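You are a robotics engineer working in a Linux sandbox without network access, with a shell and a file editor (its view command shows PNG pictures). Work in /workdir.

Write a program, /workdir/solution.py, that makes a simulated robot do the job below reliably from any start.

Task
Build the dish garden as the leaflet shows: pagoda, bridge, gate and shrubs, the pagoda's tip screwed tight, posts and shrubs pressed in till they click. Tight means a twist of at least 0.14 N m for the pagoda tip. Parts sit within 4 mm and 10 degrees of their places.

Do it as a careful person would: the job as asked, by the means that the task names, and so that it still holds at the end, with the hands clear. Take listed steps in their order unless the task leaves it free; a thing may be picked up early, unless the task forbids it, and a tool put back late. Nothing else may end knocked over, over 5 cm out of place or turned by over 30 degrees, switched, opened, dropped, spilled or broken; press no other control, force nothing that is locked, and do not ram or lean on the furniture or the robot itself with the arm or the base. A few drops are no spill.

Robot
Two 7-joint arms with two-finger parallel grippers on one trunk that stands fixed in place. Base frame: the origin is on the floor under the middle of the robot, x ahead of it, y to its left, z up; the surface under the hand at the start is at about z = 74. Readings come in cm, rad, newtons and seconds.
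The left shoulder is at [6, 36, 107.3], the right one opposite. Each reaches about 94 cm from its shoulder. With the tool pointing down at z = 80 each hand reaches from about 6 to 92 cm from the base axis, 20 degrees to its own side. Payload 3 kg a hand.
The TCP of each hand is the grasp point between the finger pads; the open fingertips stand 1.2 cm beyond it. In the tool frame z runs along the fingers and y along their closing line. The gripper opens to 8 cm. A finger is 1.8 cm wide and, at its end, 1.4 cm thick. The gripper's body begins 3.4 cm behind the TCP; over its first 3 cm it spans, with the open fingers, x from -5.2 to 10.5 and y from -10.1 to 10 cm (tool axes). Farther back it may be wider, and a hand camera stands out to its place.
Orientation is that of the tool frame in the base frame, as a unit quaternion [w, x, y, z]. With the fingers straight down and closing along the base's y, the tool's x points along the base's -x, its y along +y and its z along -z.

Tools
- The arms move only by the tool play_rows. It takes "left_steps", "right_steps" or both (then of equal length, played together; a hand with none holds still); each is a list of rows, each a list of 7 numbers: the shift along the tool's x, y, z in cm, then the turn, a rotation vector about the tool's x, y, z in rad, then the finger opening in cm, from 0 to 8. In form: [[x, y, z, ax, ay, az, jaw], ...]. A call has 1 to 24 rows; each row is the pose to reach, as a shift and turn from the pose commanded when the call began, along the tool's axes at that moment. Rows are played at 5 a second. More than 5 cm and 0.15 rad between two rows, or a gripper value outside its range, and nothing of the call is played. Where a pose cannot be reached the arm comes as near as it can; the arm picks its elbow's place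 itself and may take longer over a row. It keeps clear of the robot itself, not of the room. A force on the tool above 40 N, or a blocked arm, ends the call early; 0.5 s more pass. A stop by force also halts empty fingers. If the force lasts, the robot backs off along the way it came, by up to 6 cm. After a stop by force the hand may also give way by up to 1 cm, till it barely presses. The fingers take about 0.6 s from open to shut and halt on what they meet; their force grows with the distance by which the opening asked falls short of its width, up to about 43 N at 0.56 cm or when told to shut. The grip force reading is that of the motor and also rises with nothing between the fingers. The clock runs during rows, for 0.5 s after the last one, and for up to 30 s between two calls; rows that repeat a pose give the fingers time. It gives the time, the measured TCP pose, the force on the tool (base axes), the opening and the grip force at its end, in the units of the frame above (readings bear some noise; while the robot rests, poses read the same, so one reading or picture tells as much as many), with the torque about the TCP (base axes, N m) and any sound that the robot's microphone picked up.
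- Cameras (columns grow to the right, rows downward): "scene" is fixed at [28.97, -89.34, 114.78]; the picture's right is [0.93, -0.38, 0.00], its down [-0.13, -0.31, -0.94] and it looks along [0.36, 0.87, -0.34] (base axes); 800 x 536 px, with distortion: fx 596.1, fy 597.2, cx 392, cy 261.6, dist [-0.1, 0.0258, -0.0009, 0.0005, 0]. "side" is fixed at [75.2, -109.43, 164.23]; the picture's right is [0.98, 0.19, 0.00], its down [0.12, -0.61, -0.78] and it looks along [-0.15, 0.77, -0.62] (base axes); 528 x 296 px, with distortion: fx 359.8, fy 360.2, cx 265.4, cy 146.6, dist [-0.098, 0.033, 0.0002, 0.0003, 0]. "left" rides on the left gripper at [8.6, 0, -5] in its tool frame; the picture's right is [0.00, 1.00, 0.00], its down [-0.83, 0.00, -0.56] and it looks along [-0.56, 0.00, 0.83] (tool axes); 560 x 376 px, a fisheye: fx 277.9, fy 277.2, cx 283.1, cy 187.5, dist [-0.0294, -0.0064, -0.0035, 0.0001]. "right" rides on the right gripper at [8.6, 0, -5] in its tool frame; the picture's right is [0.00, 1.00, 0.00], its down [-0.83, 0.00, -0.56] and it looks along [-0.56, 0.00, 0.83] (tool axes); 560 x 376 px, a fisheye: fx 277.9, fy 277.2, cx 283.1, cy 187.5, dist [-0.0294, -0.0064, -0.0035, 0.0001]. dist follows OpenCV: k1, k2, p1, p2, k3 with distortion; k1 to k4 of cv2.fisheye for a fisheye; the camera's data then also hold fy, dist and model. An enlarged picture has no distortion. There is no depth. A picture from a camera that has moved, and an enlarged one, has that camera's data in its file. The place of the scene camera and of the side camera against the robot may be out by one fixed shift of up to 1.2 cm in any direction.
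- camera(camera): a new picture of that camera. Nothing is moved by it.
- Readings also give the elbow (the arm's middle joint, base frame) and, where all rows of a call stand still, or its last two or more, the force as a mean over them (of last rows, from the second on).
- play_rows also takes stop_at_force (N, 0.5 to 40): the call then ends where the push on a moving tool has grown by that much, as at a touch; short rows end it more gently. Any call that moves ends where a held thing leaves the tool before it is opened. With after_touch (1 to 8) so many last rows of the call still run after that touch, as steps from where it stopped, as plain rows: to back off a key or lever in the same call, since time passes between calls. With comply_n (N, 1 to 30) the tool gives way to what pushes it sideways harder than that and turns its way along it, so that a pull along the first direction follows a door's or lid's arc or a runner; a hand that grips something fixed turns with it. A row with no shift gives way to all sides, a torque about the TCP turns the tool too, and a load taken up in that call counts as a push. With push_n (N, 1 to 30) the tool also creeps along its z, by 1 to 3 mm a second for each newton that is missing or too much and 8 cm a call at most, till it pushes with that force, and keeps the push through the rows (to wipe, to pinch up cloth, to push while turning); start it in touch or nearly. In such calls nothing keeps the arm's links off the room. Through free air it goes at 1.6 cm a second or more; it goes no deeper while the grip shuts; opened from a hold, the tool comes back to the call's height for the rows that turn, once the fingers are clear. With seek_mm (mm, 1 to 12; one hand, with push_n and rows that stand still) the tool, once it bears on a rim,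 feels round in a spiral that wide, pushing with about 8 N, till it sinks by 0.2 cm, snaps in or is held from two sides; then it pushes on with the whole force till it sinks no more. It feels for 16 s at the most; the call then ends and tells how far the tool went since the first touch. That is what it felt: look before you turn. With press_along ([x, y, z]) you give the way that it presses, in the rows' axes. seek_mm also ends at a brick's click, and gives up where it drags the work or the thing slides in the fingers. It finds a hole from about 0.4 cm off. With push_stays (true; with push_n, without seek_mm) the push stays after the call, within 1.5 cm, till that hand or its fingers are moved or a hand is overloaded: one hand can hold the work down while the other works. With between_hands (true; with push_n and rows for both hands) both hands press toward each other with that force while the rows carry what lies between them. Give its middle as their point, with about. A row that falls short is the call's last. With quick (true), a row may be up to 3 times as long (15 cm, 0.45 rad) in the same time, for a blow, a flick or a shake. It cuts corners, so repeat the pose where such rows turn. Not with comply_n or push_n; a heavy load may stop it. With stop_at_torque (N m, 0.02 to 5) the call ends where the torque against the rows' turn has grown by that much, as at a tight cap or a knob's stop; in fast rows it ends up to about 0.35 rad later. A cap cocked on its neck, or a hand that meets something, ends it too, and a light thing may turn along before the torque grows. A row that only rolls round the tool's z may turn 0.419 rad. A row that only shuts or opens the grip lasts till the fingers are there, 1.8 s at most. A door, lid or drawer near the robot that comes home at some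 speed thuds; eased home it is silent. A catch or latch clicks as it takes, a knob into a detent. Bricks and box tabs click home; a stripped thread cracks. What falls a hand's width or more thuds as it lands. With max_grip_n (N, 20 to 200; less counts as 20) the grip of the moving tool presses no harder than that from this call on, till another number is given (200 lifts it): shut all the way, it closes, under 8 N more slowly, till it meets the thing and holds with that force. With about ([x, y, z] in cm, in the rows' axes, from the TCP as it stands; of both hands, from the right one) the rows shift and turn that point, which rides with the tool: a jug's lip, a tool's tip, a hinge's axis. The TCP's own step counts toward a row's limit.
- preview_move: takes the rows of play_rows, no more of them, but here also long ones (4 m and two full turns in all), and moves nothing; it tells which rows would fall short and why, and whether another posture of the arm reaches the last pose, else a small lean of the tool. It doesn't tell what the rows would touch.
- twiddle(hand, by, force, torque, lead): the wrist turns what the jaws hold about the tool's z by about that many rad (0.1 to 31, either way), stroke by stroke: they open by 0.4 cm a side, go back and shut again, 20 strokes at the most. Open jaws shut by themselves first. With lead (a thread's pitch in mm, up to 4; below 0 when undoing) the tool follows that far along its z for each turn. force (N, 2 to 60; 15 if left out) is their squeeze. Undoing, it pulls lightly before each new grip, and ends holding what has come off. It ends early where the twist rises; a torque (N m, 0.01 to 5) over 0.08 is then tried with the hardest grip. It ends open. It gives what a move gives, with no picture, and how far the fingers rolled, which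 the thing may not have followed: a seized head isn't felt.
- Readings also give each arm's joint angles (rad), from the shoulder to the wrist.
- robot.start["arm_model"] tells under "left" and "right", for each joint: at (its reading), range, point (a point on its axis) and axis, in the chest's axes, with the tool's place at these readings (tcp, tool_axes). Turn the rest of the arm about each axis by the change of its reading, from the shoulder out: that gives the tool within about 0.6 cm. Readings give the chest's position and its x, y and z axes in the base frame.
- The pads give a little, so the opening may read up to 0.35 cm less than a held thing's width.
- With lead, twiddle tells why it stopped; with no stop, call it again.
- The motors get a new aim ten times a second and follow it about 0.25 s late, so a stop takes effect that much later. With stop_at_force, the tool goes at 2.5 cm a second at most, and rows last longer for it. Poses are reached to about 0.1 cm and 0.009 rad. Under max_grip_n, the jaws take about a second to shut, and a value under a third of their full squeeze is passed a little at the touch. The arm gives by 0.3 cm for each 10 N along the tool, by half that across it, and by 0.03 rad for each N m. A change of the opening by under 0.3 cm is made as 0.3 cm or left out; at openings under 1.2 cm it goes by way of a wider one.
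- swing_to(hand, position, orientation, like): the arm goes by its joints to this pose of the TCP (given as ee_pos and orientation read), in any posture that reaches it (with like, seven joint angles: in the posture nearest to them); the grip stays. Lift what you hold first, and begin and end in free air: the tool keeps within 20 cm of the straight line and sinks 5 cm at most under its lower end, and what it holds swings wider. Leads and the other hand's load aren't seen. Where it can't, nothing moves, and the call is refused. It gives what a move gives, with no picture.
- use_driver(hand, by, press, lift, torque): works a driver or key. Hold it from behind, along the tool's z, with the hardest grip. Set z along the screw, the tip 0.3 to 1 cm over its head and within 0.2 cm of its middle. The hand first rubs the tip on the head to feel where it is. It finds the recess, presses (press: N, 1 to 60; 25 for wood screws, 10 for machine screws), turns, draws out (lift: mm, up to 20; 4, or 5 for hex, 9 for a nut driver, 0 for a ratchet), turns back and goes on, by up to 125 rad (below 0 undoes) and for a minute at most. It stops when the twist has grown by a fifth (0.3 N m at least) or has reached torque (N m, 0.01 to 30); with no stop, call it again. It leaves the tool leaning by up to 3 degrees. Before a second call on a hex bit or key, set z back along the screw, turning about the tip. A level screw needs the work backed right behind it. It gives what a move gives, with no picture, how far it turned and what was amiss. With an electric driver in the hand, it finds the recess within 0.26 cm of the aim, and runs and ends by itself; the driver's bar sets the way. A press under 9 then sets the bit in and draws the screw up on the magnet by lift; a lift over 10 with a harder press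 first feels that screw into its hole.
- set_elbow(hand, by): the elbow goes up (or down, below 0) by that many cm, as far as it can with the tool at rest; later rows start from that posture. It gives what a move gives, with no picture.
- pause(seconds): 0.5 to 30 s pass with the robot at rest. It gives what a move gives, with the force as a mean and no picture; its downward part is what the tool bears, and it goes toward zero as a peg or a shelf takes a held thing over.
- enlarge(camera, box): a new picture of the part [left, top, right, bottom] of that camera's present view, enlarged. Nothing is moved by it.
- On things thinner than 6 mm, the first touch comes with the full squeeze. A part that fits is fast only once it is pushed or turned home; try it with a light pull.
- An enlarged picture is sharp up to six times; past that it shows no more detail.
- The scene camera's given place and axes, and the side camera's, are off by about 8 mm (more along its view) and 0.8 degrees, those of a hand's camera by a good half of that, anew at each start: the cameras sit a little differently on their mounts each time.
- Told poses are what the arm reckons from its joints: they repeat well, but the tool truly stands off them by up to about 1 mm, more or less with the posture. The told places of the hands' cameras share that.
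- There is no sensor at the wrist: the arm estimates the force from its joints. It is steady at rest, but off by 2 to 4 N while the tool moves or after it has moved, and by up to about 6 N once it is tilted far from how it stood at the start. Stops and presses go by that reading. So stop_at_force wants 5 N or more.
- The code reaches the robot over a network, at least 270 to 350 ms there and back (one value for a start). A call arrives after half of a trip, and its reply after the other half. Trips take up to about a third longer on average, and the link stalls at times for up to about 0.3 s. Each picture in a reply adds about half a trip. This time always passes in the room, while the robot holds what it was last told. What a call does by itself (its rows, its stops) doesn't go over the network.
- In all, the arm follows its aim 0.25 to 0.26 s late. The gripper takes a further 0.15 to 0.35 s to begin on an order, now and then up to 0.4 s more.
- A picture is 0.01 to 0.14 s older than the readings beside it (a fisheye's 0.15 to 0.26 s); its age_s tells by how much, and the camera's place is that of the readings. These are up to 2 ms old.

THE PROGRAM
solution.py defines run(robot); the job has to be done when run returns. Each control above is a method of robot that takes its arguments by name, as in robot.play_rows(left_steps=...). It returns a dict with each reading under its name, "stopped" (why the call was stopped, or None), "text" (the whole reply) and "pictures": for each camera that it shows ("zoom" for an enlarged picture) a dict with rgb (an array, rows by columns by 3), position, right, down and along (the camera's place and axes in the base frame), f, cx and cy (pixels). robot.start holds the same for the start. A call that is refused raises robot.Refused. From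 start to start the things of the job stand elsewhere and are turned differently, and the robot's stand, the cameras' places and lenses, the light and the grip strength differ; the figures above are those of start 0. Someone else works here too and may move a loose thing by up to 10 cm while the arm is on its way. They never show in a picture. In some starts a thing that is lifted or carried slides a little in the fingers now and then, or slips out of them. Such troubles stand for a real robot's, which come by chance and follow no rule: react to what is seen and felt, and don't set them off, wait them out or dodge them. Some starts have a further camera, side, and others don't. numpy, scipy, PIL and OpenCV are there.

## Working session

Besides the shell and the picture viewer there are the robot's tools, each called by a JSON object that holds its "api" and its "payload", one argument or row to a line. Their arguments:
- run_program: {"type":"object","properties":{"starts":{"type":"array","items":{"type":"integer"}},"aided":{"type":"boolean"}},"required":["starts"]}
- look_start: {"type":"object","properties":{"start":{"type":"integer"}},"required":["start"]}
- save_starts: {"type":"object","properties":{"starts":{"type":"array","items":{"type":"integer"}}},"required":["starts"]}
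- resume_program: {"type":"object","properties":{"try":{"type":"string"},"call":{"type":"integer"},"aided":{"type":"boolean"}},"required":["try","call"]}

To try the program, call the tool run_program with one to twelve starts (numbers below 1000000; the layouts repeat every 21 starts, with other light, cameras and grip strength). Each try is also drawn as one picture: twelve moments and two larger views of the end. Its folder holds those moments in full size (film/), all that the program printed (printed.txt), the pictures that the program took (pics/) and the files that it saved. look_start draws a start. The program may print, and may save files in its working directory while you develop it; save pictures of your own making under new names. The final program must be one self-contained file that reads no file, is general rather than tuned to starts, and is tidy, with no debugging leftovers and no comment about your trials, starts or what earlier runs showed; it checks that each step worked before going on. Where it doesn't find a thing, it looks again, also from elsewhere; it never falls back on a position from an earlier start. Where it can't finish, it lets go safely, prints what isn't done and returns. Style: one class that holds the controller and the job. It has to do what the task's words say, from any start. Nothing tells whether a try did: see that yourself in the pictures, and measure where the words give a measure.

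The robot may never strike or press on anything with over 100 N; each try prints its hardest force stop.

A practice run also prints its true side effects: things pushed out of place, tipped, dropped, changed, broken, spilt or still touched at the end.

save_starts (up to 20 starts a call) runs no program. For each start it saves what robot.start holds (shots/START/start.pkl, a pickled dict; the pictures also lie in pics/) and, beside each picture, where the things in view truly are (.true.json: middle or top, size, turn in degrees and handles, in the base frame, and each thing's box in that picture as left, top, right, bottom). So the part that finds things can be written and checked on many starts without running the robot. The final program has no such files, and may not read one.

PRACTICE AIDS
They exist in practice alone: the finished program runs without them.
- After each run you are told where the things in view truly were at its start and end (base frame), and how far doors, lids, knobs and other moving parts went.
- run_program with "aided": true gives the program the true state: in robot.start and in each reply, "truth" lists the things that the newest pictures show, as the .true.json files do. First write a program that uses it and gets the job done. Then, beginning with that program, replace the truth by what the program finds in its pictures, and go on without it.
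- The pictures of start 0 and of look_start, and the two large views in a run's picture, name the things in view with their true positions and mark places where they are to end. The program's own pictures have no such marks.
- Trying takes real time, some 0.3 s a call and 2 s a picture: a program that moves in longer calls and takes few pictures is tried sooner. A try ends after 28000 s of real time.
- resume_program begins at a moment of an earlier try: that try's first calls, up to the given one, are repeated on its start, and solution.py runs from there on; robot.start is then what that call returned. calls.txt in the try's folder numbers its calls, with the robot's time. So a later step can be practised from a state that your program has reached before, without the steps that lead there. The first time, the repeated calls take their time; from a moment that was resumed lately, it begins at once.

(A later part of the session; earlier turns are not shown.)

```bash
cd /workdir && cat p5_kinds.py p6_finder.py t3.py
```

```text
# ------------------------------------------------------------------------------------ parts

def make_kind(shapes, colours, boxes, turns, holds=(), rests=(), rough=(), step=0.1):
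    """What is known of a kind of part.

    colours: one for each solid; turns: its symmetry about z; rests: the turns in which it can lie;
    holds: where the jaws can take it, each as a closing axis, a width and a point.
    """
    corners = [np.unique([end for edge in edges for end in edge[:2]], axis=0)
               for edges, solids in [*shapes, *rough] if solids]
    shape, hull = model(shapes, step, rough), np.concatenate(corners)
    return SimpleNamespace(shape=shape, hull=hull, paint=list(zip(itertools.cycle(colours.split()), corners)),
                           boxes=boxes, turns=turns, round=turns > 4, holds=holds, rests=rests,
                           radius=np.linalg.norm(hull - shape.middle, axis=1).max())


UPRIGHT, ON_SIDE, ON_FLANK, UPSIDE_DOWN = np.eye(4), turn(Y, 90), turn(X, 90), turn(Y, 180)


def storey_kind(width, height):
    return make_kind(storey_shapes(width, 0, height), "red", [box(width, width, 0, height)], 4,
                     [(Y, width, Z * 1.3), (Y, width, Z * 0.5), (Z, height, Z * height / 2)],
                     [UPRIGHT, ON_SIDE, UPSIDE_DOWN])


def roof_kind(width, ridge, height):
    return make_kind(roof_shapes(width, ridge, height), "dark", [box(width, width, 0, 0.9), box(ridge, ridge, 0, height)],
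                     4, [(Y, width, Z * 1.0), (Z, height, Z * height / 2)], [UPRIGHT, ON_SIDE, UPSIDE_DOWN])


def shrub_kind(colour):
    holds = [(turn(X, a)[:3, 1], 3.8, Z * 3.1) for a in (0, 30, -30, 55, -55)] + [(Y, 1.2, Z * 0.2)]
    return make_kind(shrub_shapes(), "brass dark " + colour,
                     [box(0, 0, 3.1, 3.1, margin=1.9), box(0, 0, -0.7, 1.5, margin=0.5)], 24, holds,
                     [ON_SIDE, turn(Y, 101), UPSIDE_DOWN], crown_shapes())


KINDS = {
    "plinth": make_kind(plinth_shapes(), "stone red", [box(4.8, 4.8, 0, 1.4), box(3.6, 3.6, 1.4, 3.4)], 4,
                        [(Y, 3.6, Z * 3.3), (Y, 4.8, Z * 0.7), (Z, 3.4, Z * 1.7)],
                        [UPRIGHT, turn(Y, 106.7), ON_SIDE, UPSIDE_DOWN]),
    "large roof": roof_kind(5.8, 3.6, 2.1),
    "large storey": storey_kind(3.1, 1.8),
    "medium roof": roof_kind(4.7, 2.8, 1.9),
    "small storey": storey_kind(2.3, 1.6),
    "small roof": roof_kind(3.6, 2.0, 1.7),
    "tip": make_kind(tip_shapes(), "brass", [box(2.0, 2.0, 0, 1.3), box(1.2, 1.2, 1.3, 3.6)], 12,
                     [(Y, 2.1, Z * 1.0), (Z, 3.6, Z * 1.8)], [UPRIGHT, ON_SIDE, turn(Y, 104)]),
    "deck": make_kind(deck_shapes(), "wood", [box(10, 5, 0, 1.5), box(6, 5, 0, 2.4)], 2,
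                      [(Y, 5.0, (x, 0, 1.6)) for x in (0, 2, -2)] + [(Z, 2.4, (0, 0, 1.2))],
                      [UPRIGHT, ON_FLANK, UPSIDE_DOWN]),
    "railing": make_kind(railing_shapes(), "red", [box(8.1, 0.5, 1.6, 4.0), box(4.6, 0.5, 0, 1.6)], 2,
                         [(Y, 0.5, (x, 0, 3.2)) for x in (0, 1.8, -1.8)] + [(Z, 4.1, (x, 0, 2.0)) for x in (1.2, -1.2)],
                         [ON_FLANK, UPRIGHT]),
    "red shrub": shrub_kind("red"),
    "green shrub": shrub_kind("leaf"),
    "post": make_kind(post_shapes(), "brass dark red brass", [box(1.5, 1.5, 0, 6.63), box(0.6, 0.6, -1.2, 7.73)], 24,
                      [(Y, 1.5, Z * 4.9), (Y, 1.5, Z * 5.8), (Y, 1.5, Z * 1.6)], [ON_SIDE]),
    "lintel": make_kind(lintel_shapes(), "dark", [box(10.4, 2.0, 0, 1.4)], 2,
                        [(axis, width, (x, 0, 0.7)) for axis, width in ((Y, 2.0), (Z, 1.4)) for x in (0, 2.2, -2.2)],
                        [UPRIGHT, ON_FLANK]),
}
RACK_PLACES = [("railing", shift(x, 0, 2.0)) for x in (5.5, -5.5)] + [("post", shift(x, -7, 1.95)) for x in (2, -4)]
DISH = make_kind(dish_shapes(), "stone", [box(30, 20, 0, 3.5), box(0.74, 0.74, LAWN, ROD_TOP, *ROD)], 1, step=0.2)
DISH.paint = [("lawn", oblong(28.6, 18.6, LAWN)), ("pond", oblong(4.0, 11.0, LAWN + 0.01, -1.0, -3.7))]
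RACK = make_kind(rack_shapes(), "wood", [box(21.05, 20.4, 0, 1.95), *(box(4.6, 1.3, 0, 3.0, x) for x in (5.5, -5.5))],
                 1, step=0.4)
LEAFLET = make_kind(leaflet_shapes(), "stone", boxes_at(LEAFLET_FACE, [box(42.2, 30.2, -0.3, 0, y=15.1, margin=0.5)])
                    + [box(42.2, 10, 0, 12, y=13), box(300, 10, 0, 80, y=24)], 1, step=0.8)
TILTS = (0, 15, -15, 28, -28, 37, -42, -48, -53)


def leaflet_steps():
    """Each step: the part, its seat in the dish's frame, and from how far above it is threaded on."""
    stack = (("plinth", 3.3), ("large roof", 6.7), ("large storey", 8.8), ("medium roof", 10.6),
             ("small storey", 12.5), ("small roof", 14.1), ("tip", 15.8))
    steps = [(name, shift(*ROD, z), ROD_TOP - z) for name, z in stack]
    steps.append(("deck", shift(*BRIDGE, LAWN), 0.65))
    steps += [("railing", shift(BRIDGE[0], BRIDGE[1] + y, LAWN + 0.9), 1.5) for y in (1.7, -1.7)]
    steps += [(name, shift(*spot, LAWN - 0.05), 1.2)
              for name, spot in zip(("red shrub", "green shrub", "green shrub"), SHRUB_SOCKETS)]
    steps += [("post", shift(*spot, LAWN - 0.05), 1.2) for spot in POST_SOCKETS]
    steps.append(("lintel", flat(*np.mean(POST_SOCKETS, 0), LAWN + 6.58, 90), 1.1))
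    return [SimpleNamespace(name=name, seat=seat, entry=entry, thing=None) for name, seat, entry in steps]


def alike(kind, T):
    """The poses that look the same as T."""
    return [T @ turn(Z, a) for a in range(0, 360, 360 // kind.turns)]


def unrolled(kind, T):
    """For a round part that is not upright, the like pose whose y axis is level."""
    if not kind.round or abs(T[2, 2]) > 0.95:
        return T
    return flat(*T[:3, 3], np.degrees(np.arctan2(T[1, 2], T[0, 2]))) @ turn(Y, angle(Z, T[:3, 2]))


def lowest(kind, T):
    return carry(T, kind.hull)[:, 2].min()


def centre(kind, T):
    return carry(T, kind.shape.middle)


def resting(kind, rest):
    """The part as it lies in the given way, with its middle over the origin."""
    return pose(-np.r_[centre(kind, rest)[:2], lowest(kind, rest)]) @ rest


def fingertip_drop(P, width):
    """How far the open fingertips reach below the TCP."""
    return np.abs(P[2, :3]) @ (0.9, width / 2 + 2.1, 0) - 1.2 * min(P[2, 2], 0)


def grips_of(kind, T, floor):
    """The ways in which the jaws can close on a part that lies at T, as tool poses in the part's frame."""
    upright = abs(T[2, 2]) > 0.95
    spins = [turn(Z, a) for a in range(0, 180, 360 // kind.turns)] if upright or not kind.round else [UPRIGHT]
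    grips = []
    for (index, (axis, width, point)), spin in itertools.product(enumerate(kind.holds), spins):
        closing = (T @ spin)[:3, :3] @ axis
        if abs(closing[2]) > 0.45 or (axis[2] == 1 and spin is not spins[0]):
            continue
        for side, tilt in itertools.product((-1, 1), TILTS):
            P = pose(carry(T @ spin, point))
            across = unit(np.cross(side * closing, -Z))
            P[:3, :3] = np.c_[across, side * closing, np.cross(across, side * closing)] @ turn(Y, -tilt)[:3, :3]
            P[2, 3] = max(P[2, 3], floor + 0.1 + fingertip_drop(P, width))
            grips.append(SimpleNamespace(pose=inv(T) @ P, width=width, cost=0.005 * abs(tilt) + 0.15 * min(index, 2)))
    room = [clearance([g.pose], finger_boxes(g.width + 0.5), kind.boxes, 0.2)[0] for g in grips]
    palm = clearance([g.pose for g in grips], body_boxes(), kind.boxes, 0.3) if grips else []
    return [g for g, a, b in zip(grips, room, palm) if a > 0 and b > 0.1]


def set_down_pose(kind, R, grip):
    """The tool pose that lays a held part down as R; the part may lean a little and tip into place."""
    P = R @ grip.pose
    tilt = np.degrees(np.arctan2(-P[2, 0], -P[2, 2]))
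    P = P @ turn(Y, np.clip(tilt - np.clip(tilt, -42, 30), -25, 25))
    depth = min(lowest(kind, P @ inv(grip.pose)), P[2, 3] - fingertip_drop(P, grip.width) - 0.1)
    return moved(P, Z * (lowest(kind, R) - depth))


# ---------------------------------------------------------------------------------- finding

def rays(view, uv):
    """The directions in which pixels look."""
    flat_uv = (np.asarray(uv, float) - (view.cx, view.cy)) / (view.fx, view.fy)
    seen = np.linalg.norm(flat_uv, axis=-1, keepdims=True) + 1e-9
    true = seen
    if view.lens != "pinhole":
        terms = [*view.dist[::-1], 1] if view.lens == "fisheye" else [view.dist[1], view.dist[0], 1]
        for _ in range(6):
            true = np.minimum(seen / np.polyval(terms, true ** 2), 1.3)
    slope = np.tan(true) if view.lens == "fisheye" else true
    return unit(np.concatenate([flat_uv * slope / seen, np.ones_like(seen)], -1)) @ view.T[:3, :3].T


def on_level(view, uv, z):
    """Where the rays of pixels meet the level z."""
    direction, eye = rays(view, uv), view.T[:3, 3]
    return eye + direction * (z - eye[2]) / np.minimum(direction[..., 2:], -0.05)


def colour_map(view, shrink):
    """The view at a coarser pitch: a mask for each colour, and which pixels nothing known hides."""
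    image = cv2.resize(view.smooth, None, fx=1 / shrink, fy=1 / shrink, interpolation=cv2.INTER_AREA)
    logs = np.log((image + 4) / (view.white + 4))
    red, blue, light = logs[..., 0] - logs[..., 1], logs[..., 2] - logs[..., 1], logs.mean(2)
    neutral = np.maximum(np.abs(red), np.abs(blue)) < 0.1
    shade = light - ndimage.maximum_filter(np.where(neutral, light, -1).clip(-0.35, 0.1), image.shape[0] // 4)
    masks = {"red": red > 0.47, "leaf": (red < -0.25) & (blue < -0.72), "pond": (red < -0.45) & (blue > 0.15),
             "lawn": (red < -0.17) & (blue < -0.25), "brass": (np.abs(red - 0.19) < 0.3) & (blue < -0.56),
             "wood": (np.abs(red - 0.3) < 0.17) & (np.abs(blue + 0.41) < 0.16),
             "dark": (np.abs(red - 0.14) < 0.21) & (np.abs(blue + 0.09) < 0.17)
             & (shade < np.where(np.minimum(red, -blue) > 0.07, -0.25, -0.42))}
    pixels = (np.stack(np.meshgrid(*map(np.arange, image.shape[1::-1])), -1) + 0.5) * shrink - 0.5
    ground = on_level(view, pixels, TABLE)
    free = ~hidden(view.T[:3, 3], ground.reshape(-1, 3), view.screens, -0.15).reshape(ground.shape[:2])
    return SimpleNamespace(masks=masks, free=free, shrink=shrink, pixels=pixels, ground=ground)


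def blobs(view, colour, smallest, largest, within):
    """The middle pixels of the patches of a colour whose area on the table (cm²) is in the given range."""
    chart = view.chart
    mask = chart.masks[colour] & chart.free & within
    area = np.abs(np.cross(*np.gradient(chart.ground, axis=(0, 1)))[..., 2])
    labels, count = ndimage.label(ndimage.binary_closing(mask) | mask)
    sizes = ndimage.sum(area, labels, np.arange(count) + 1)
    return [np.average(chart.pixels[labels == k + 1], 0, area[labels == k + 1])
            for k in np.argsort(-sizes) if smallest < sizes[k] < largest]


def match(view, paint, middle, guesses, radius):
    """Slide each guessed pose over the picture by up to radius (cm) till its colours fit best.

    Returns (score, pose) for each, best first. A score of 1 says that every patch is filled with its
    colour and that the colour ends at the patch's border.
    """
    size = max(np.ptp(np.concatenate([points for _, points in paint]), axis=0))
    scale = view.fx / np.linalg.norm(carry(guesses[0], middle) - view.T[:3, 3])
    chart = colour_map(view, max(1.0, scale * max(size / 60, 0.1)))
    scale /= chart.shrink
    band, slide = 2 * int(max(0.35, size / 20) * scale) + 1, int(radius * scale)
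    margin = int((size + 2) * scale) + slide
    colours = {colour for colour, _ in paint if colour in chart.masks}
    maps = {c: np.pad(np.where(chart.free, chart.masks[c], 0.3).astype(np.float32), margin, constant_values=0.3)
            for c in colours}
    results = []
    for T in guesses:
        pieces = sorted(((c, carry(T, points)) for c, points in paint),
                        key=lambda piece: -np.linalg.norm(piece[1].mean(0) - view.T[:3, 3]) if len(paint) > 2 else 0)
        outlines = [(project(view, points) + 0.5) / chart.shrink - 0.5 + margin for _, points in pieces]
        low = np.floor(np.concatenate(outlines).min(0)).astype(int) - band
        high = np.ceil(np.concatenate(outlines).max(0)).astype(int) + band
        if (low < slide).any() or (high + slide > np.array(chart.free.shape[::-1]) + 2 * margin).any():
            continue
        canvas = np.zeros((high - low)[::-1], np.uint8)
        for (colour, _), points in zip(pieces, outlines):
            cv2.fillConvexPoly(canvas, cv2.convexHull(np.round((points - low) * 16).astype(np.int32)),
                               1 + sorted(colours).index(colour) if colour in colours else 99, shift=4)
        scores, total = np.zeros((2 * slide + 1,) * 2, np.float32), 1e-6
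        for index, colour in enumerate(sorted(colours)):
            inside = canvas == index + 1
            around = cv2.dilate(inside.astype(np.uint8), np.ones((band, band), np.uint8)).astype(bool) & ~inside
            if inside.any():
                stencil = (inside / inside.sum() - around / around.sum()).astype(np.float32)
                window = maps[colour][low[1] - slide:high[1] + slide, low[0] - slide:high[0] + slide]
                scores += np.sqrt(inside.sum()) * cv2.matchTemplate(window, stencil, cv2.TM_CCORR)
                total += np.sqrt(inside.sum())
        _, score, _, best = cv2.minMaxLoc(scores)
        point = carry(T, middle)
        found = on_level(view, project(view, point)[0] + (np.array(best) - slide) * chart.shrink, point[2])
        results.append((score / total, moved(T, found - point)))
    return sorted(results, key=lambda result: -result[0])


def likeness(view, kind, T):
    """How well the colours in the view agree with a part at T, from 0 to 1."""
    return max([0.0] + [score for score, _ in match(view, kind.paint, kind.shape.middle, [T], 0)])


def poses_at(view, uv, kind, rests, floor):
    """The poses in which a part could lie on the floor, its middle seen at the pixel uv."""
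    poses = []
    for rest in rests:
        R = resting(kind, rest)
        span = 360 if abs(rest[2, 2]) < 0.95 and kind.turns != 2 else 360 // kind.turns
        span = 360 if rest is ON_FLANK else span
        x, y, _ = on_level(view, uv, floor + centre(kind, R)[2])
        poses += [flat(x, y, floor, yaw) @ R for yaw in np.arange(0, span, 15 if kind.radius < 3.5 else 9)]
    return poses


def identify(view, uv, kind, rests, floors):
    """The best reading of the view as a part of this kind near the pixel uv: (merit, pose)."""
    guesses = [T for floor in floors for T in poses_at(view, uv, kind, rests, floor)]
    ranked, best = match(view, kind.paint, kind.shape.middle, guesses, 1.0 + kind.radius / 3), (0.0, None)
    tried = []
    for score, T in ranked:
        if score < max(0.3, ranked[0][0] - 0.15) or len(tried) == 6:
            break
        if all(twist(T, other) > 25 or abs(T[2, 3] - other[2, 3]) > 1 for other in tried):
            tried.append(T)
            T, share = fit([view], kind.shape, T, (0.5, 0.5, 0.03, 0.5, 0.5, 8), 0.3)
            best = max(best, (min(1.0, 1.15 * likeness(view, kind, T)) * share, T), key=lambda b: b[0])
    return best


from dev import *
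import time
TABLEPTS=np.array([(x,y,74) for x in range(42,60,2) for y in range(-44,45,3)])
def white_of(v):
    ok=in_sight(v,TABLEPTS);return np.median(sample(v.smooth,project(v,TABLEPTS[ok])),0)
ims=[]
for R in sorted(glob.glob('runs/02[78]_*')):
    W={h:white_of(lv(f'{R}/A{h}.pkl')) for h in HANDS};out=[];t0=time.time()
    for z in sorted(glob.glob(R+'/Z*.pkl')):
        v=lv(z);t=v.z['truth'];v.white=W[v.z['hand']];n=t['name']
        if 'post' in n or 'railing' in n: continue
        uv=project(v,np.array(t['centre']))[0]+np.random.randn(2)*15
        res=sorted(((*identify(v,uv,k,k.rests if len(sys.argv)>1 else k.rests[:1 if name!='tip' and 'shrub' not in name else 3],[74]),name) for name,k in KINDS.items()),key=lambda r:-r[0])
        m,T,name=res[0];ok=name in n
        e=np.linalg.norm(centre(KINDS[name],T)[:2]-t['centre'][:2]) if T is not None else -1
        out.append('%s%s %.2f/%.2f %.1f %d'%('' if ok else 'XX '+n+'->',name,m,res[1][0],e,angle(T[:3,2],Z) if T is not None else -1))
        if not ok or m<.55: ims.append(overlay(v,[(KINDS[name].shape,T)] if T is not None else [],.6))
    print(R[-3:],round(time.time()-t0),' | '.join(out))
if ims: mont(ims[:20],'v/a.png',5)
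```

```bash
cd /workdir && cat x_core.py x_g.py x_h.py build.py dev.py pr.sh
```

```text
import pickle
np.set_printoptions(suppress=True,precision=3,linewidth=200)
EYE0={'right':pose((.099,.055,-.68),np.radians([.052,.129,-.121])),'left':pose((-.38,.11,-.31))}
class Core:
    def __init__(self, robot):
        self.robot = robot
        chest = np.array(robot.start.get("chest position"))
        self.hands = [SimpleNamespace(name=name, jaw=robot.start[name+'_gripper_width'], eye=np.eye(4)) for name in HANDS]
        self.left,self.right=self.hands
        self.read(robot.start); self.n=0
        S=pickle.load(open('/workdir/shots/0/start.pkl','rb')) if False else robot.start
        for h in self.hands:
            h.arm=make_arm(ARMS[h.name],chest)
            h.eye=EYE[h.name]
            h.wide=make_view(self.robot.camera(camera=h.name)['pictures'][h.name]); h.mount=inv(h.T)@h.wide.told
    def read(self, reply):
        self.reply = reply
        for hand in self.hands:
            q = reply[hand.name + "_orientation"]
            hand.T = pose(reply[hand.name + "_ee_pos"], Rotation.from_quat([*q[1:], q[0]]).as_rotvec())
            hand.joints = np.array(reply[hand.name + "_joint angles"])
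            hand.width = reply[hand.name + "_gripper_width"]
            hand.force = np.array(reply[hand.name + "_force"])
    def say(self,h,tag=''):
        r=self.reply
        extra=[l for l in r['text'].split('\n') if not l.startswith(('left_','right_','chest','t:')) and 'allow' not in l and l.strip() and 'stopped in row' not in l]
        print(tag,h.name[0],'t',r['t'],h.T[:3,3],'F',h.force,'tq',r[h.name+'_wrist_torque'],'w',h.width,'g',r[h.name+'_grasp_force'],(r['stopped'] or '')[:60],extra)
    def play(self, hand, poses, jaw=None, **options):
        hand.jaw = hand.jaw if jaw is None else jaw
        for i in range(0, len(poses), 22):
            steps = [inv(hand.T) @ T for T in poses[i:i + 22]]
            rows = [[*map(float, T[:3, 3]), *map(float, rotvec_of(T)), float(hand.jaw)] for T in steps]
            self.read(self.robot.play_rows(**{hand.name + "_steps": rows}, **options))
            if self.reply['stopped']: return False
            if gap(hand.T,poses[i:i+22][-1])>0.8 or twist(hand.T,poses[i:i+22][-1])>1.0: self.say(hand,'LAG %.2f %.2f %s'%(gap(hand.T,poses[i:i+22][-1]),twist(hand.T,poses[i:i+22][-1]),hand.joints)); return False
        return True
    def go(self,h,T,jaw=None,step=4.0,dwell=1,**o):
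        p=line(h.T,T,step); ok=self.play(h,p+[p[-1]]*dwell,jaw,**o)
        if not ok or gap(h.T,T)>0.25: self.say(h,'MISS %.2f'%gap(h.T,T))
        return ok
    def up(self,h,d,**o): return self.go(h,moved(h.T,Z*d),**o)
    def grip(self,h,jaw,**o):
        self.play(h,[h.T]*2,jaw,**o); self.say(h,'grip')
    def fingers(self,h):
        w=h.width/2
        return [place_solid(h.T,block(*b)[1][0]) for s in(-1,1) for b in((1.8,1.45,-1.6,1.05,0,s*(w+.725)),(2.1,2.6,-3.6,-1.6,0,s*(w+1.3)))]+[place_solid(h.T,block(4.4,20.4,-9,-3.5)[1][0])]
    def zoom(self,h,P,rad,name=None,meta={}):
        h.wide.T=h.T@h.mount@h.eye
        u,v=project(h.wide,P)[0]; w=max(47,h.wide.fx*rad/np.linalg.norm(P-h.wide.T[:3,3]))
        w=min(w,186);u=np.clip(u,w,560-w);v=np.clip(v,w,376-w)
        z=self.robot.enlarge(camera=h.name,box=[int(u-w),int(v-w),int(u+w),int(v+w)])['pictures']['zoom']
        if name:
            z['pose']=(h.T[:3,3],h.T[:3,:3]);z['jaw']=h.width;z['hand']=h.name;z.update(meta);pickle.dump(z,open(name+'.pkl','wb'));cv2.imwrite(name+'.png',z['rgb'][:,:,::-1])
        return make_view(z,h.eye,self.fingers(h))
    def scene(self,P,rad,name,cam='scene'):
        if not hasattr(self,cam+'v'): setattr(self,cam+'v',make_view(self.robot.camera(camera=cam)['pictures'][cam]))
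        c=getattr(self,cam+'v');u,v=project(c,P)[0];w=c.fx*rad/np.linalg.norm(P-c.T[:3,3])
        z=self.robot.enlarge(camera=cam,box=[int(u-w),int(v-w),int(u+w),int(v+w)])['pictures']['zoom']
        cv2.imwrite(name+'.png',z['rgb'][:,:,::-1])
import pickle,time
np.set_printoptions(suppress=True,precision=3,linewidth=200)
class Setback(Exception): pass
class G(Core):
    def setup(self):
        self.dish=flat(68.55,-2.35,74,-91); self.leaflet=flat(86,-3,74,-90); self.rack=flat(66.7,33.65,74,-97)
        def lying(c,yaw,tilt,h):
            T=flat(*c,yaw)@turn(Y,tilt); return T@shift(z=-h)
        L=[('plinth',flat(64.4,-32.6,74,146)),('large roof',flat(90.1,-35.1,74,176)),('large storey',flat(75.7,-33.7,74,-83)),('medium roof',flat(45,-28.3,74,-12)),('small storey',flat(40.7,-6.8,74,-167)),('small roof',flat(69,-45.3,74,-165)),
           ('deck',flat(47.7,-20.8,74,177)),('lintel',flat(49.7,-.1,74,74)),('railing',flat(66,28.2,75.95,-97)),('railing',flat(67.4,39.1,75.95,-97)),('post',flat(59.5,32.5,75.95,0)),('post',flat(60.3,38.5,75.95,0))]+EXTRA
        self.things=[SimpleNamespace(name=n,kind=KINDS[n],T=unrolled(KINDS[n],T),done=False) for n,T in L]
        for h in self.hands: h.load=None
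    def obstacles(self,hand,skip=None,alone=False):
        out=[box(300,300,TABLE-20,TABLE),box(300,10,TABLE,150,y=66)]
        out+=boxes_at(self.dish,[box(30,20,0,3.5),box(.74,.74,LAWN,ROD_TOP,*ROD)])
        out+=boxes_at(self.leaflet@LEAFLET_FACE,[box(42.2,30.2,-.3,0,y=15.1,margin=.7)])+boxes_at(self.leaflet,[box(300,10,0,80,y=24)])
        out+=boxes_at(self.rack,[box(21.05,20.4,0,1.95)])
        for t in self.things:
            if t is not skip and t is not hand.load: out+=boxes_at(t.T,t.kind.boxes)
        other=self.left if hand is self.right else self.right
        if alone: return out
        return out+boxes_at(other.T,body_boxes()+finger_boxes(other.jaw))
    def rate(self,hand,poses,jaw,skip,rise):
        poses=np.array(poses);obs=self.obstacles(hand,skip,True);cost=np.zeros(len(poses))
        for lift in (0,rise,rise/2):
            i=np.flatnonzero(np.isfinite(cost))
            if not len(i): break
            P=shift(z=lift)@poses[i]
            room=np.minimum(clearance(P,body_boxes(),obs),4*clearance(P,finger_boxes(jaw),obs,.5))
            cost[i]=np.maximum(cost[i],np.where(room>.1,np.maximum(0,1-room),np.inf))
        for lift in (0,rise):
            i=np.flatnonzero(np.isfinite(cost))
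            if not len(i): break
            j,c=natural(hand.arm,shift(z=lift)@poses[i])
            room=clearance(forearm_poses(hand.arm,j),FOREARM,obs)
            cost[i]+=np.where(room>0,c/2+np.maximum(0,1.5-room)/3,np.inf)
        return cost
    def jaw_for(self,thing): return min(8,thing.kind.width+1.5) if thing.name!='tip' else 5.4
    def options(self,thing,T,goals,rise,allow=lambda g:True):
        out=[];gs=[g for g in grasps(thing.kind,T) if allow(g)];jaw=self.jaw_for(thing)
        for hand in self.hands:
            c=self.rate(hand,[T@g for g in gs],jaw,thing,5)
            ok=[(g,x) for g,x in zip(gs,c) if np.isfinite(x)]
            if not ok: continue
            d=self.rate(hand,[Q@g for g,_ in ok for Q in goals],jaw,thing,rise).reshape(len(ok),-1)
            out+=[(x+e.min()+0.005*angle(g[:3,2],-Z)+0.1*abs(g[0,3]),hand,g,goals[e.argmin()]) for (g,x),e in zip(ok,d) if np.isfinite(e.min())]
        return sorted(out,key=lambda o:o[0])
    def travel(self,hand,target,then=(),jaw=None):
        obs=self.obstacles(hand);boxes=body_boxes()+finger_boxes(max(hand.jaw,jaw or 0) if not hand.load else hand.width)
        if hand.load: boxes+=boxes_at(hand.grasp,hand.load.kind.boxes)
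        limit=natural(hand.arm,[(list(then) or [target])[-1]])[1][0]+0.7
        need=min(1.5,clearance([hand.T,target],boxes,obs).min()-.1)
        top=max(hand.T[2,3],target[2,3]);low=min(hand.T[2,3],target[2,3])
        for z in [low]+[z for z in (top,top+4,top+9,top+15,top+22,top+30) if z<112 or z==top]:
            A,B=(moved(T,Z*max(0,z-T[2,3])) for T in (hand.T,target))
            for ease in (1,.5,.25):
                mid=route(hand.arm,A,B,ease)
                path=(line(hand.T,A) if gap(hand.T,A)>.01 else [])+mid+(line(B,target) if gap(B,target)>.01 else [])
                dense=[blend(a,b,s) for a,b in zip([hand.T]+path,path) for s in (1/3,2/3,1)]
                if clearance(dense,boxes,obs).min()<need: continue
                j,c=follow(hand.arm,hand.joints,path+list(then))
                if np.isfinite(c).all() and c[-1]<limit and clearance(forearm_poses(hand.arm,j),FOREARM,obs).min()>0:
                    ok=self.play(hand,path+[target],jaw);print('  travel',hand.name,'z',round(z,1),ease,len(path),hand.joints,'dq',np.abs(j[len(path)-1]-hand.joints).max().round(2))
                    if not ok: raise Setback('travel')
                    return
        print('  swing',hand.name,target[:3,3])
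        self.play(hand,line(hand.T,moved(hand.T,Z*max(0,104-hand.T[2,3]))),jaw)
        B=moved(target,Z*max(0,104-target[2,3]));j,c=natural(hand.arm,[B])
        q=Rotation.from_matrix(B[:3,:3]).as_quat()
        self.read(self.robot.swing_to(hand=hand.name,position=B[:3,3].tolist(),orientation=[q[3],*q[:3]],like=j[0].tolist()));self.say(hand,'swung %s %s'%(c,j[0]-hand.joints))
        self.play(hand,line(hand.T,target)+[target])
    def park(self,hand):
        P=tool_at((40,-40*hand.arm.sign,104))
        if gap(hand.T,P)>1: self.travel(hand,moved(P,Z*0))
    def look(self,hand,thing,T,spread,reach,name):
        k=thing.kind;v=self.zoom(hand,carry(T,k.shape.middle),k.radius+.8,name,{'T':T,'kind':thing.name})
        P,s=fit([v],k.shape,T,spread,reach)
        if s<.85 and not hand.load:
            m=carry(T,k.shape.middle)
            P,s=max([(P,s)]+[fit([v],k.shape,A,spread,.3) for A in search(v,k.shape,[pose(m,Z*a)@pose(-m)@T for a in np.radians(range(-30,31,6))],1.5)],key=lambda r:r[1])
        d=inv(T)@P;self.share=s
        print('  look',name,P[:3,3],'d',P[:3,3]-T[:3,3],np.degrees(T[:3,:3]@rotvec_of(d)),round(float(s),2));return P
    def pick(self,hand,thing,g,tag,force=25,spread=(1,1,.001,.001,.001,10),spread2=(.05,.05,.02,1,1,1)):
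        self.park(self.left if hand is self.right else self.right)
        P=thing.T@g;self.travel(hand,moved(P,Z*5),line(moved(P,Z*5),P),self.jaw_for(thing))
        T=unrolled(thing.kind,self.look(hand,thing,thing.T,spread,.5,tag+"_a"));thing.T=T
        if self.share<.6: raise Setback('moved')
        g=min(grasps(thing.kind,T),key=lambda a:twist(T@a,P)+5*gap(T@a,P));P=T@g
        self.go(hand,moved(P,Z*2.5));self.go(hand,P,step=.3,stop_at_force=8);self.say(hand,'down %s'%(hand.T[:3,3]-P[:3,3]))
        self.grip(hand,0,max_grip_n=force);hand.load=thing;hand.grasp=inv(hand.T)@T
        self.scene(T[:3,3]+Z*2,8,tag+'_s0')
        self.up(hand,5,step=1.5);self.say(hand,'lift')
        self.inhand(hand,tag+'_b',spread2)
    def inhand(self,hand,tag,spread=(.1,.1,.02,2,2,2)):
        hand.grasp=inv(hand.T)@self.look(hand,hand.load,hand.T@hand.grasp,spread,.3,tag)
    def bring(self,hand,Q,rise):
        k=hand.load.kind;P=min((A@inv(hand.grasp) for A in alike(k,Q)),key=lambda A:twist(A,Q@self.g0))
        self.travel(hand,moved(P,Z*(rise+1.5)),line(moved(P,Z*(rise+1.5)),P));return P
    def settle(self,hand,T):
        for k in range(4):
            self.go(hand,T,step=1,dwell=2)
            if gap(hand.T,T)<.03: break
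        print('  settle',k,hand.T[:3,3]-T[:3,3])
    def release(self,hand,tag):
        t=hand.load;t.T=hand.T@hand.grasp;self.grip(hand,self.jaw_for(t));hand.load=None
        self.up(hand,3,step=1);t.T=self.look(hand,t,t.T,(.3,.3,.3,8,8,8),.3,tag+"_d");t.T=unrolled(t.kind,t.T);print('  in dish',(inv(self.dish)@t.T)[:3,3],np.degrees(rotvec_of(inv(self.dish)@t.T)))
    def thing(self,name): return next(t for t in self.things if t.name==name and not t.done)
    def spots(self,hand,thing,near,count):
        S=np.array([shift(x,y,TABLE) for x in range(40,80,4) for y in range(-44,45,4)])
        room=clearance(S,[box(0,0,3,3,margin=0)],[b for b in self.obstacles(hand,thing)[1:]],12)
        score=np.where(room>thing.kind.radius+2,0.6*room-0.1*np.linalg.norm(S[:,:2,3]-near[:2],axis=1),-np.inf)
        out=[]
        for i in np.argsort(-score):
            if np.isfinite(score[i]) and all(gap(S[i],o)>7 for o in out): out.append(S[i])
        return out[:count]
    def staged(self,thing,goals,rise,rest,allow=lambda g:True):
        """rest: pose of the part resting at the origin"""
        jaw=self.jaw_for(thing);t0=time.time()
        R=[S@turn(Z,a)@rest for S in self.spots(self.left,thing,(thing.T[:3,3]+goals[0][:3,3])/2,10) for a in range(0,360,30)]
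        gs=[g for g in grasps(thing.kind,R[0]) if allow(g)];second=np.full(len(R),np.inf)
        for hand in self.hands:
            c=self.rate(hand,[Q@g for g in gs for Q in goals],jaw,thing,rise).reshape(len(gs),-1).min(1)
            for i in np.argsort(c)[:6]:
                if np.isfinite(c[i]): second=np.minimum(second,c[i]+self.rate(hand,[A@gs[i] for A in R],jaw,thing,5))
        best=(np.inf,);gs=grasps(thing.kind,thing.T);ok=np.flatnonzero(np.isfinite(second))
        for hand in self.hands:
            c=self.rate(hand,[thing.T@g for g in gs],jaw,thing,5)+[.005*angle((thing.T@g)[:3,2],-Z) for g in gs]
            for i in np.argsort(c)[:8]:
                if np.isfinite(c[i]) and len(ok):
                    tot=c[i]+second[ok]+self.rate(hand,[R[k]@gs[i] for k in ok],jaw,thing,5)
                    if tot.min()<best[0]: best=(tot.min(),hand,gs[i],R[ok[tot.argmin()]])
        print('staged',best[0],time.time()-t0);return best
    def put(self,hand,Q,tag):
        P=Q@inv(hand.grasp);self.travel(hand,moved(P,Z*4),line(moved(P,Z*4),P));self.go(hand,moved(P,Z*.6))
        self.go(hand,moved(P,-Z*.3),step=.08,stop_at_force=5);self.say(hand,'put %s'%(hand.T[:3,3]-P[:3,3]));self.scene(Q[:3,3]+Z*2,8,tag+'_put')
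        self.release(hand,tag)
    def seat(self,step): return self.dish@step.seat
    def take(self,step,tag,thing=None,allow=lambda g:True,**k):
        t=thing or self.thing(step.name);t0=time.time();O=self.options(t,t.T,alike(t.kind,self.seat(step)),step.entry+2,allow)
        print('==',step.name,len(O),'options',round(time.time()-t0,2),[(round(c,2),h.name,round(angle(g[:3,2],-Z))) for c,h,g,Q in O[:3]])
        c,h,g,Q=O[0];self.g0=g
        try: self.pick(h,t,g,tag,**k)
        except Setback:
            self.up(h,10);r=self.robot.camera(camera='scene')
            e=min((e for e in r['truth'] if t.name.split()[-1] in e['name']),key=lambda e:np.linalg.norm(e['centre']-t.T[:3,3]))
            print('refound',e);t.T=flat(*e['centre'][:2],74,e['yaw']+90*(t.name=='lintel'))
            if 'shrub' in t.name: t.T=flat(*e['centre'],e['yaw']-90)@turn(Y,e['tilt'])@shift(z=-1.9)
            return self.take(step,tag,t,allow,**k)
        return h,t,Q
    def lower(self,h,d,step,F,tag):
        z=h.T[2,3];self.go(h,moved(h.T,-Z*d),step=step,stop_at_force=F,dwell=2);self.say(h,'%s %.2f/%.2f'%(tag,z-h.T[2,3],d))
    def over(self,h,Q,step,tag,gapz=.5):
        self.bring(h,Q,step.entry);self.inhand(h,tag+'_c')
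        Q=min(alike(h.load.kind,Q),key=lambda A:twist(A,h.T@h.grasp))
        if h.load.kind.round: Q=pose(Q[:3,3])@pose(-(h.T@h.grasp)[:3,3])@h.T@h.grasp;Q=Q@swing(Z,inv(Q)[:3,2])
        self.settle(h,moved(Q@inv(h.grasp),Z*(step.entry+gapz)));self.zoom(h,Q[:3,3]+Z*step.entry,h.load.kind.radius+2,tag+'_e',{'T':h.T@h.grasp,'kind':h.load.name});self.scene(Q[:3,3]+Z*(step.entry+1),6,tag+'_s1')
class H(G):
    def screens(self,h,skip=None):
        out=[]
        for t in self.things:
            if t is skip or t.name=='ghost': continue
            T=h.T@h.grasp if t is h.load else t.T
            out+=[box_solid(*b) for b in boxes_at(T,t.kind.boxes)]
        return out
    def aim(self,h,step,Q,tag,base=None):
        """returns goal as this hand sees it"""
        v=self.zoom(h,Q[:3,3]+Z*step.entry,8,tag+'_t',{'T':self.dish if base is None else base.T,'kind':'dish' if base is None else base.name});v.screens+=self.screens(h,base)
        shape,T=(DISH,self.dish) if base is None else (base.kind.shape,base.T)
        D,s=fit([v],shape,T,(.3,.3,.05,.1,.1,1),.3)
        G=D@inv(T)@Q;print('  aim',tag,G[:3,3]-Q[:3,3],round(yaw_of(inv(Q)@G),2),round(s,2));return G
    def over(self,h,Q,step,tag,gapz=.5,base=None,spread=(.02,.05,.02,.3,.3,.3)):
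        self.bring(h,Q,step.entry);self.inhand(h,tag+'_c',spread)
        Q=self.aim(h,step,Q,tag,base)
        Q=min(alike(h.load.kind,Q),key=lambda A:twist(A,h.T@h.grasp))
        if h.load.kind.round: Q=pose(Q[:3,3])@pose(-(h.T@h.grasp)[:3,3])@h.T@h.grasp;Q=Q@swing(Z,inv(Q)[:3,2])
        self.settle(h,moved(Q@inv(h.grasp),Z*(step.entry+gapz)));self.zoom(h,Q[:3,3]+Z*step.entry,h.load.kind.radius+2,tag+'_e',{'T':h.T@h.grasp,'kind':h.load.name});self.scene(Q[:3,3]+Z*(step.entry+1),6,tag+'_s1')
        return Q
    def height(self,h): return (inv(self.dish)@h.T@h.grasp)[2,3]
    def press(self,h,Q,levels):
        P=h.T
        for F in levels:
            self.lower(h,(h.T@h.grasp)[2,3]-Q[2,3]+.2+F*.03,.1,F,'seat F=%g'%F);print('seat z',self.height(h),'side',(h.T[:3,3]-P[:3,3])[:2])
            if 'click' in self.reply['text']: print(self.reply['text'].split('\n')[:3]);return True
            self.go(h,pose((*P[:2,3],h.T[2,3]+.03*F))@pose(-P[:3,3])@P)
import glob,sys
s=''.join(open(f).read() for f in sorted(glob.glob('/workdir/p[0-9]_*.py')))
for f in sys.argv[1:]: s+='\n\n'+open(f).read()
open('/workdir/solution.py','w').write(s.rstrip()+'\n')
import pickle,glob,sys,os
for _f in sorted(glob.glob('/workdir/p[0-9]_*.py')): exec(compile(open(_f).read(),_f,'exec'))
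from mont import mont
np.set_printoptions(suppress=True,linewidth=160,precision=3)
def lv(f,corr=np.eye(4)):
    z=pickle.load(open(f,'rb')); v=make_view(z,corr); v.z=z
    if 'pose' in z:
        v.tool=np.eye(4); v.tool[:3,3]=z['pose'][0]; v.tool[:3,:3]=z['pose'][1]
    return v
def overlay(view,items,s=1.0,gain=1.0):
    im=np.clip(view.rgb[:,:,::-1]*float(gain),0,255).astype(np.uint8)
    im=cv2.resize(im,None,fx=s,fy=s,interpolation=cv2.INTER_CUBIC)
    for m,T in items:
        e=find_edges(view,m,T,0.04)
        for i,p in enumerate(e.uv):
            q=(p+0.5)*s-0.5
            cv2.circle(im,(int(q[0]*16),int(q[1]*16)),14,(0,255,0) if e.close[i] and e.strength[i]>0.5 else (255,0,255),-1,cv2.LINE_AA,4)
    return im
def ortho(view,T,xr,yr,s):
    xs=np.arange(xr[0],xr[1],1/s);ys=np.arange(yr[1],yr[0],-1/s);A,B=np.meshgrid(xs,ys)
    uv=project(view,carry(T,np.c_[A.ravel(),B.ravel(),0*A.ravel()])).reshape(*A.shape,2).astype(np.float32)
    return cv2.remap(np.ascontiguousarray(view.rgb[:,:,::-1]),uv,None,cv2.INTER_CUBIC)
def grid(im,xr,yr,s,st=1,gain=1):
    im=np.clip(im*float(gain),0,255).astype(np.uint8)
    for x in np.arange(np.ceil(xr[0]/st)*st,xr[1],st):
        u=int(round((x-xr[0])*s)); cv2.putText(im,'%g'%x,(u-6,im.shape[0]-4),0,0.4,(0,255,255),1)
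        for y in np.arange(np.ceil(yr[0]/st)*st,yr[1],st):
            v=int(round((yr[1]-y)*s)); cv2.drawMarker(im,(u,v),(255,255,0),0,5,1)
            cv2.putText(im,'%g'%y,(0,v+4),0,0.4,(0,255,255),1)
    return im
def shapefit(groups,build,par,free,step=0.15,reach=0.2,spread=(2,2,.3,1,1,20),vs=(0.04,0.05),eye=None,quiet=False):
    """groups: list of [views,T]; joint fit of shape params, poses, per view offsets, optional hand-eye (view.hand index)"""
    par=dict(par); nf=len(free); views=[v for g in groups for v in g[0]]; ne=0 if eye is None else 6*len(eye)
    n=nf+6*len(groups)+6*len(views)+ne
    rad=np.repeat([1,np.pi/180],3)
    prior=np.r_[np.full(nf,1/0.3**2),np.tile(1/(np.array(spread)*rad+1e-6)**2,len(groups)),np.tile(1/(np.repeat(vs,3)*rad)**2,len(views)),np.tile(1/(np.repeat([.4,.4],3)*rad)**2,ne//6)]
    tot=np.zeros(n)
    def pts(par,ref):
        out=[]
        for (e,_),(e0,_) in zip(build(**par),build(**ref)):
            for (a,b,*_),(a0,b0,*_) in zip(e,e0):
                c=max(1,int(np.linalg.norm(b0-a0)/step)); out+=[a+(b-a)*(i+.5)/c for i in range(c)]
        return np.array(out)
    for w in narrowing(reach)+[0.04]*2:
        m=model(build(**par),step); D=[(pts({**par,k:par[k]+1e-3},par)-m.points)/1e-3 for k in free]
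        H=np.diag(prior);b=-prior*tot;tot[:nf]=0;b[:nf]=0;vi=0;fo=ex=0;mm=[]
        for gi,g in enumerate(groups):
            for v in g[0]:
                T=g[1];s=find_edges(v,m,T,w);J=np.zeros((len(s.index),n))
                if len(s.index):
                    for k in range(nf): J[:,k]=(s.slope*(D[k][s.index]@T[:3,:3].T)).sum(1)
                    o=nf+6*gi;J[:,o:o+6]=np.c_[s.slope,np.cross(s.points-T[:3,3],s.slope)]
                    Jc=-np.c_[s.slope@v.T[:3,:3],np.cross(s.points-v.T[:3,3],s.slope)@v.T[:3,:3]]
                    o=nf+6*len(groups)+6*vi;J[:,o:o+6]=Jc
                    if ne: o=n-ne+6*v.hand;J[:,o:o+6]=Jc
                    H+=J.T@(J*s.weight[:,None]);b+=J.T@(s.weight*s.miss);fo+=(s.close*s.strength.clip(0,1)).sum();ex+=len(s.index);mm+=list(abs(s.miss))
                vi+=1
        d=np.linalg.solve(H,b);tot+=d
        for k in range(nf): par[free[k]]+=d[k]
        for gi,g in enumerate(groups):
            e=d[nf+6*gi:nf+6*gi+6];g[1]=pose(g[1][:3,3]+e[:3],e[3:])@pose(-g[1][:3,3])@g[1]
        for vi,v in enumerate(views):
            e=d[nf+6*len(groups)+6*vi:][:6]+(d[n-ne+6*v.hand:][:6] if ne else 0);v.T=v.T@pose(e[:3],e[3:])
    if not quiet:
        print({k:round(float(par[k]),3) for k in free},'share %.2f med %.2f'%(fo/ex,np.median(mm)))
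        for g in groups: print('  pose',g[1][:3,3],np.degrees(rotvec_of(g[1])))
        print('  view rms',np.sqrt((tot[nf+6*len(groups):n-ne].reshape(-1,6)**2).mean(0))/rad)
        if ne: print('  eye',tot[n-ne:].reshape(-1,6)/rad)
    return par,m,(tot[n-ne:].reshape(-1,6) if ne else None)
grep -v "^MISS\|travel" runs/$1_*/printed.txt | sed -e 's/stopped in row \([0-9]*\) ([a-z ]*): the force on the tool chang[ed]*/STOP\1/; s/tq \[[^]]*\]//' | cut -c1-${2:-200}
```

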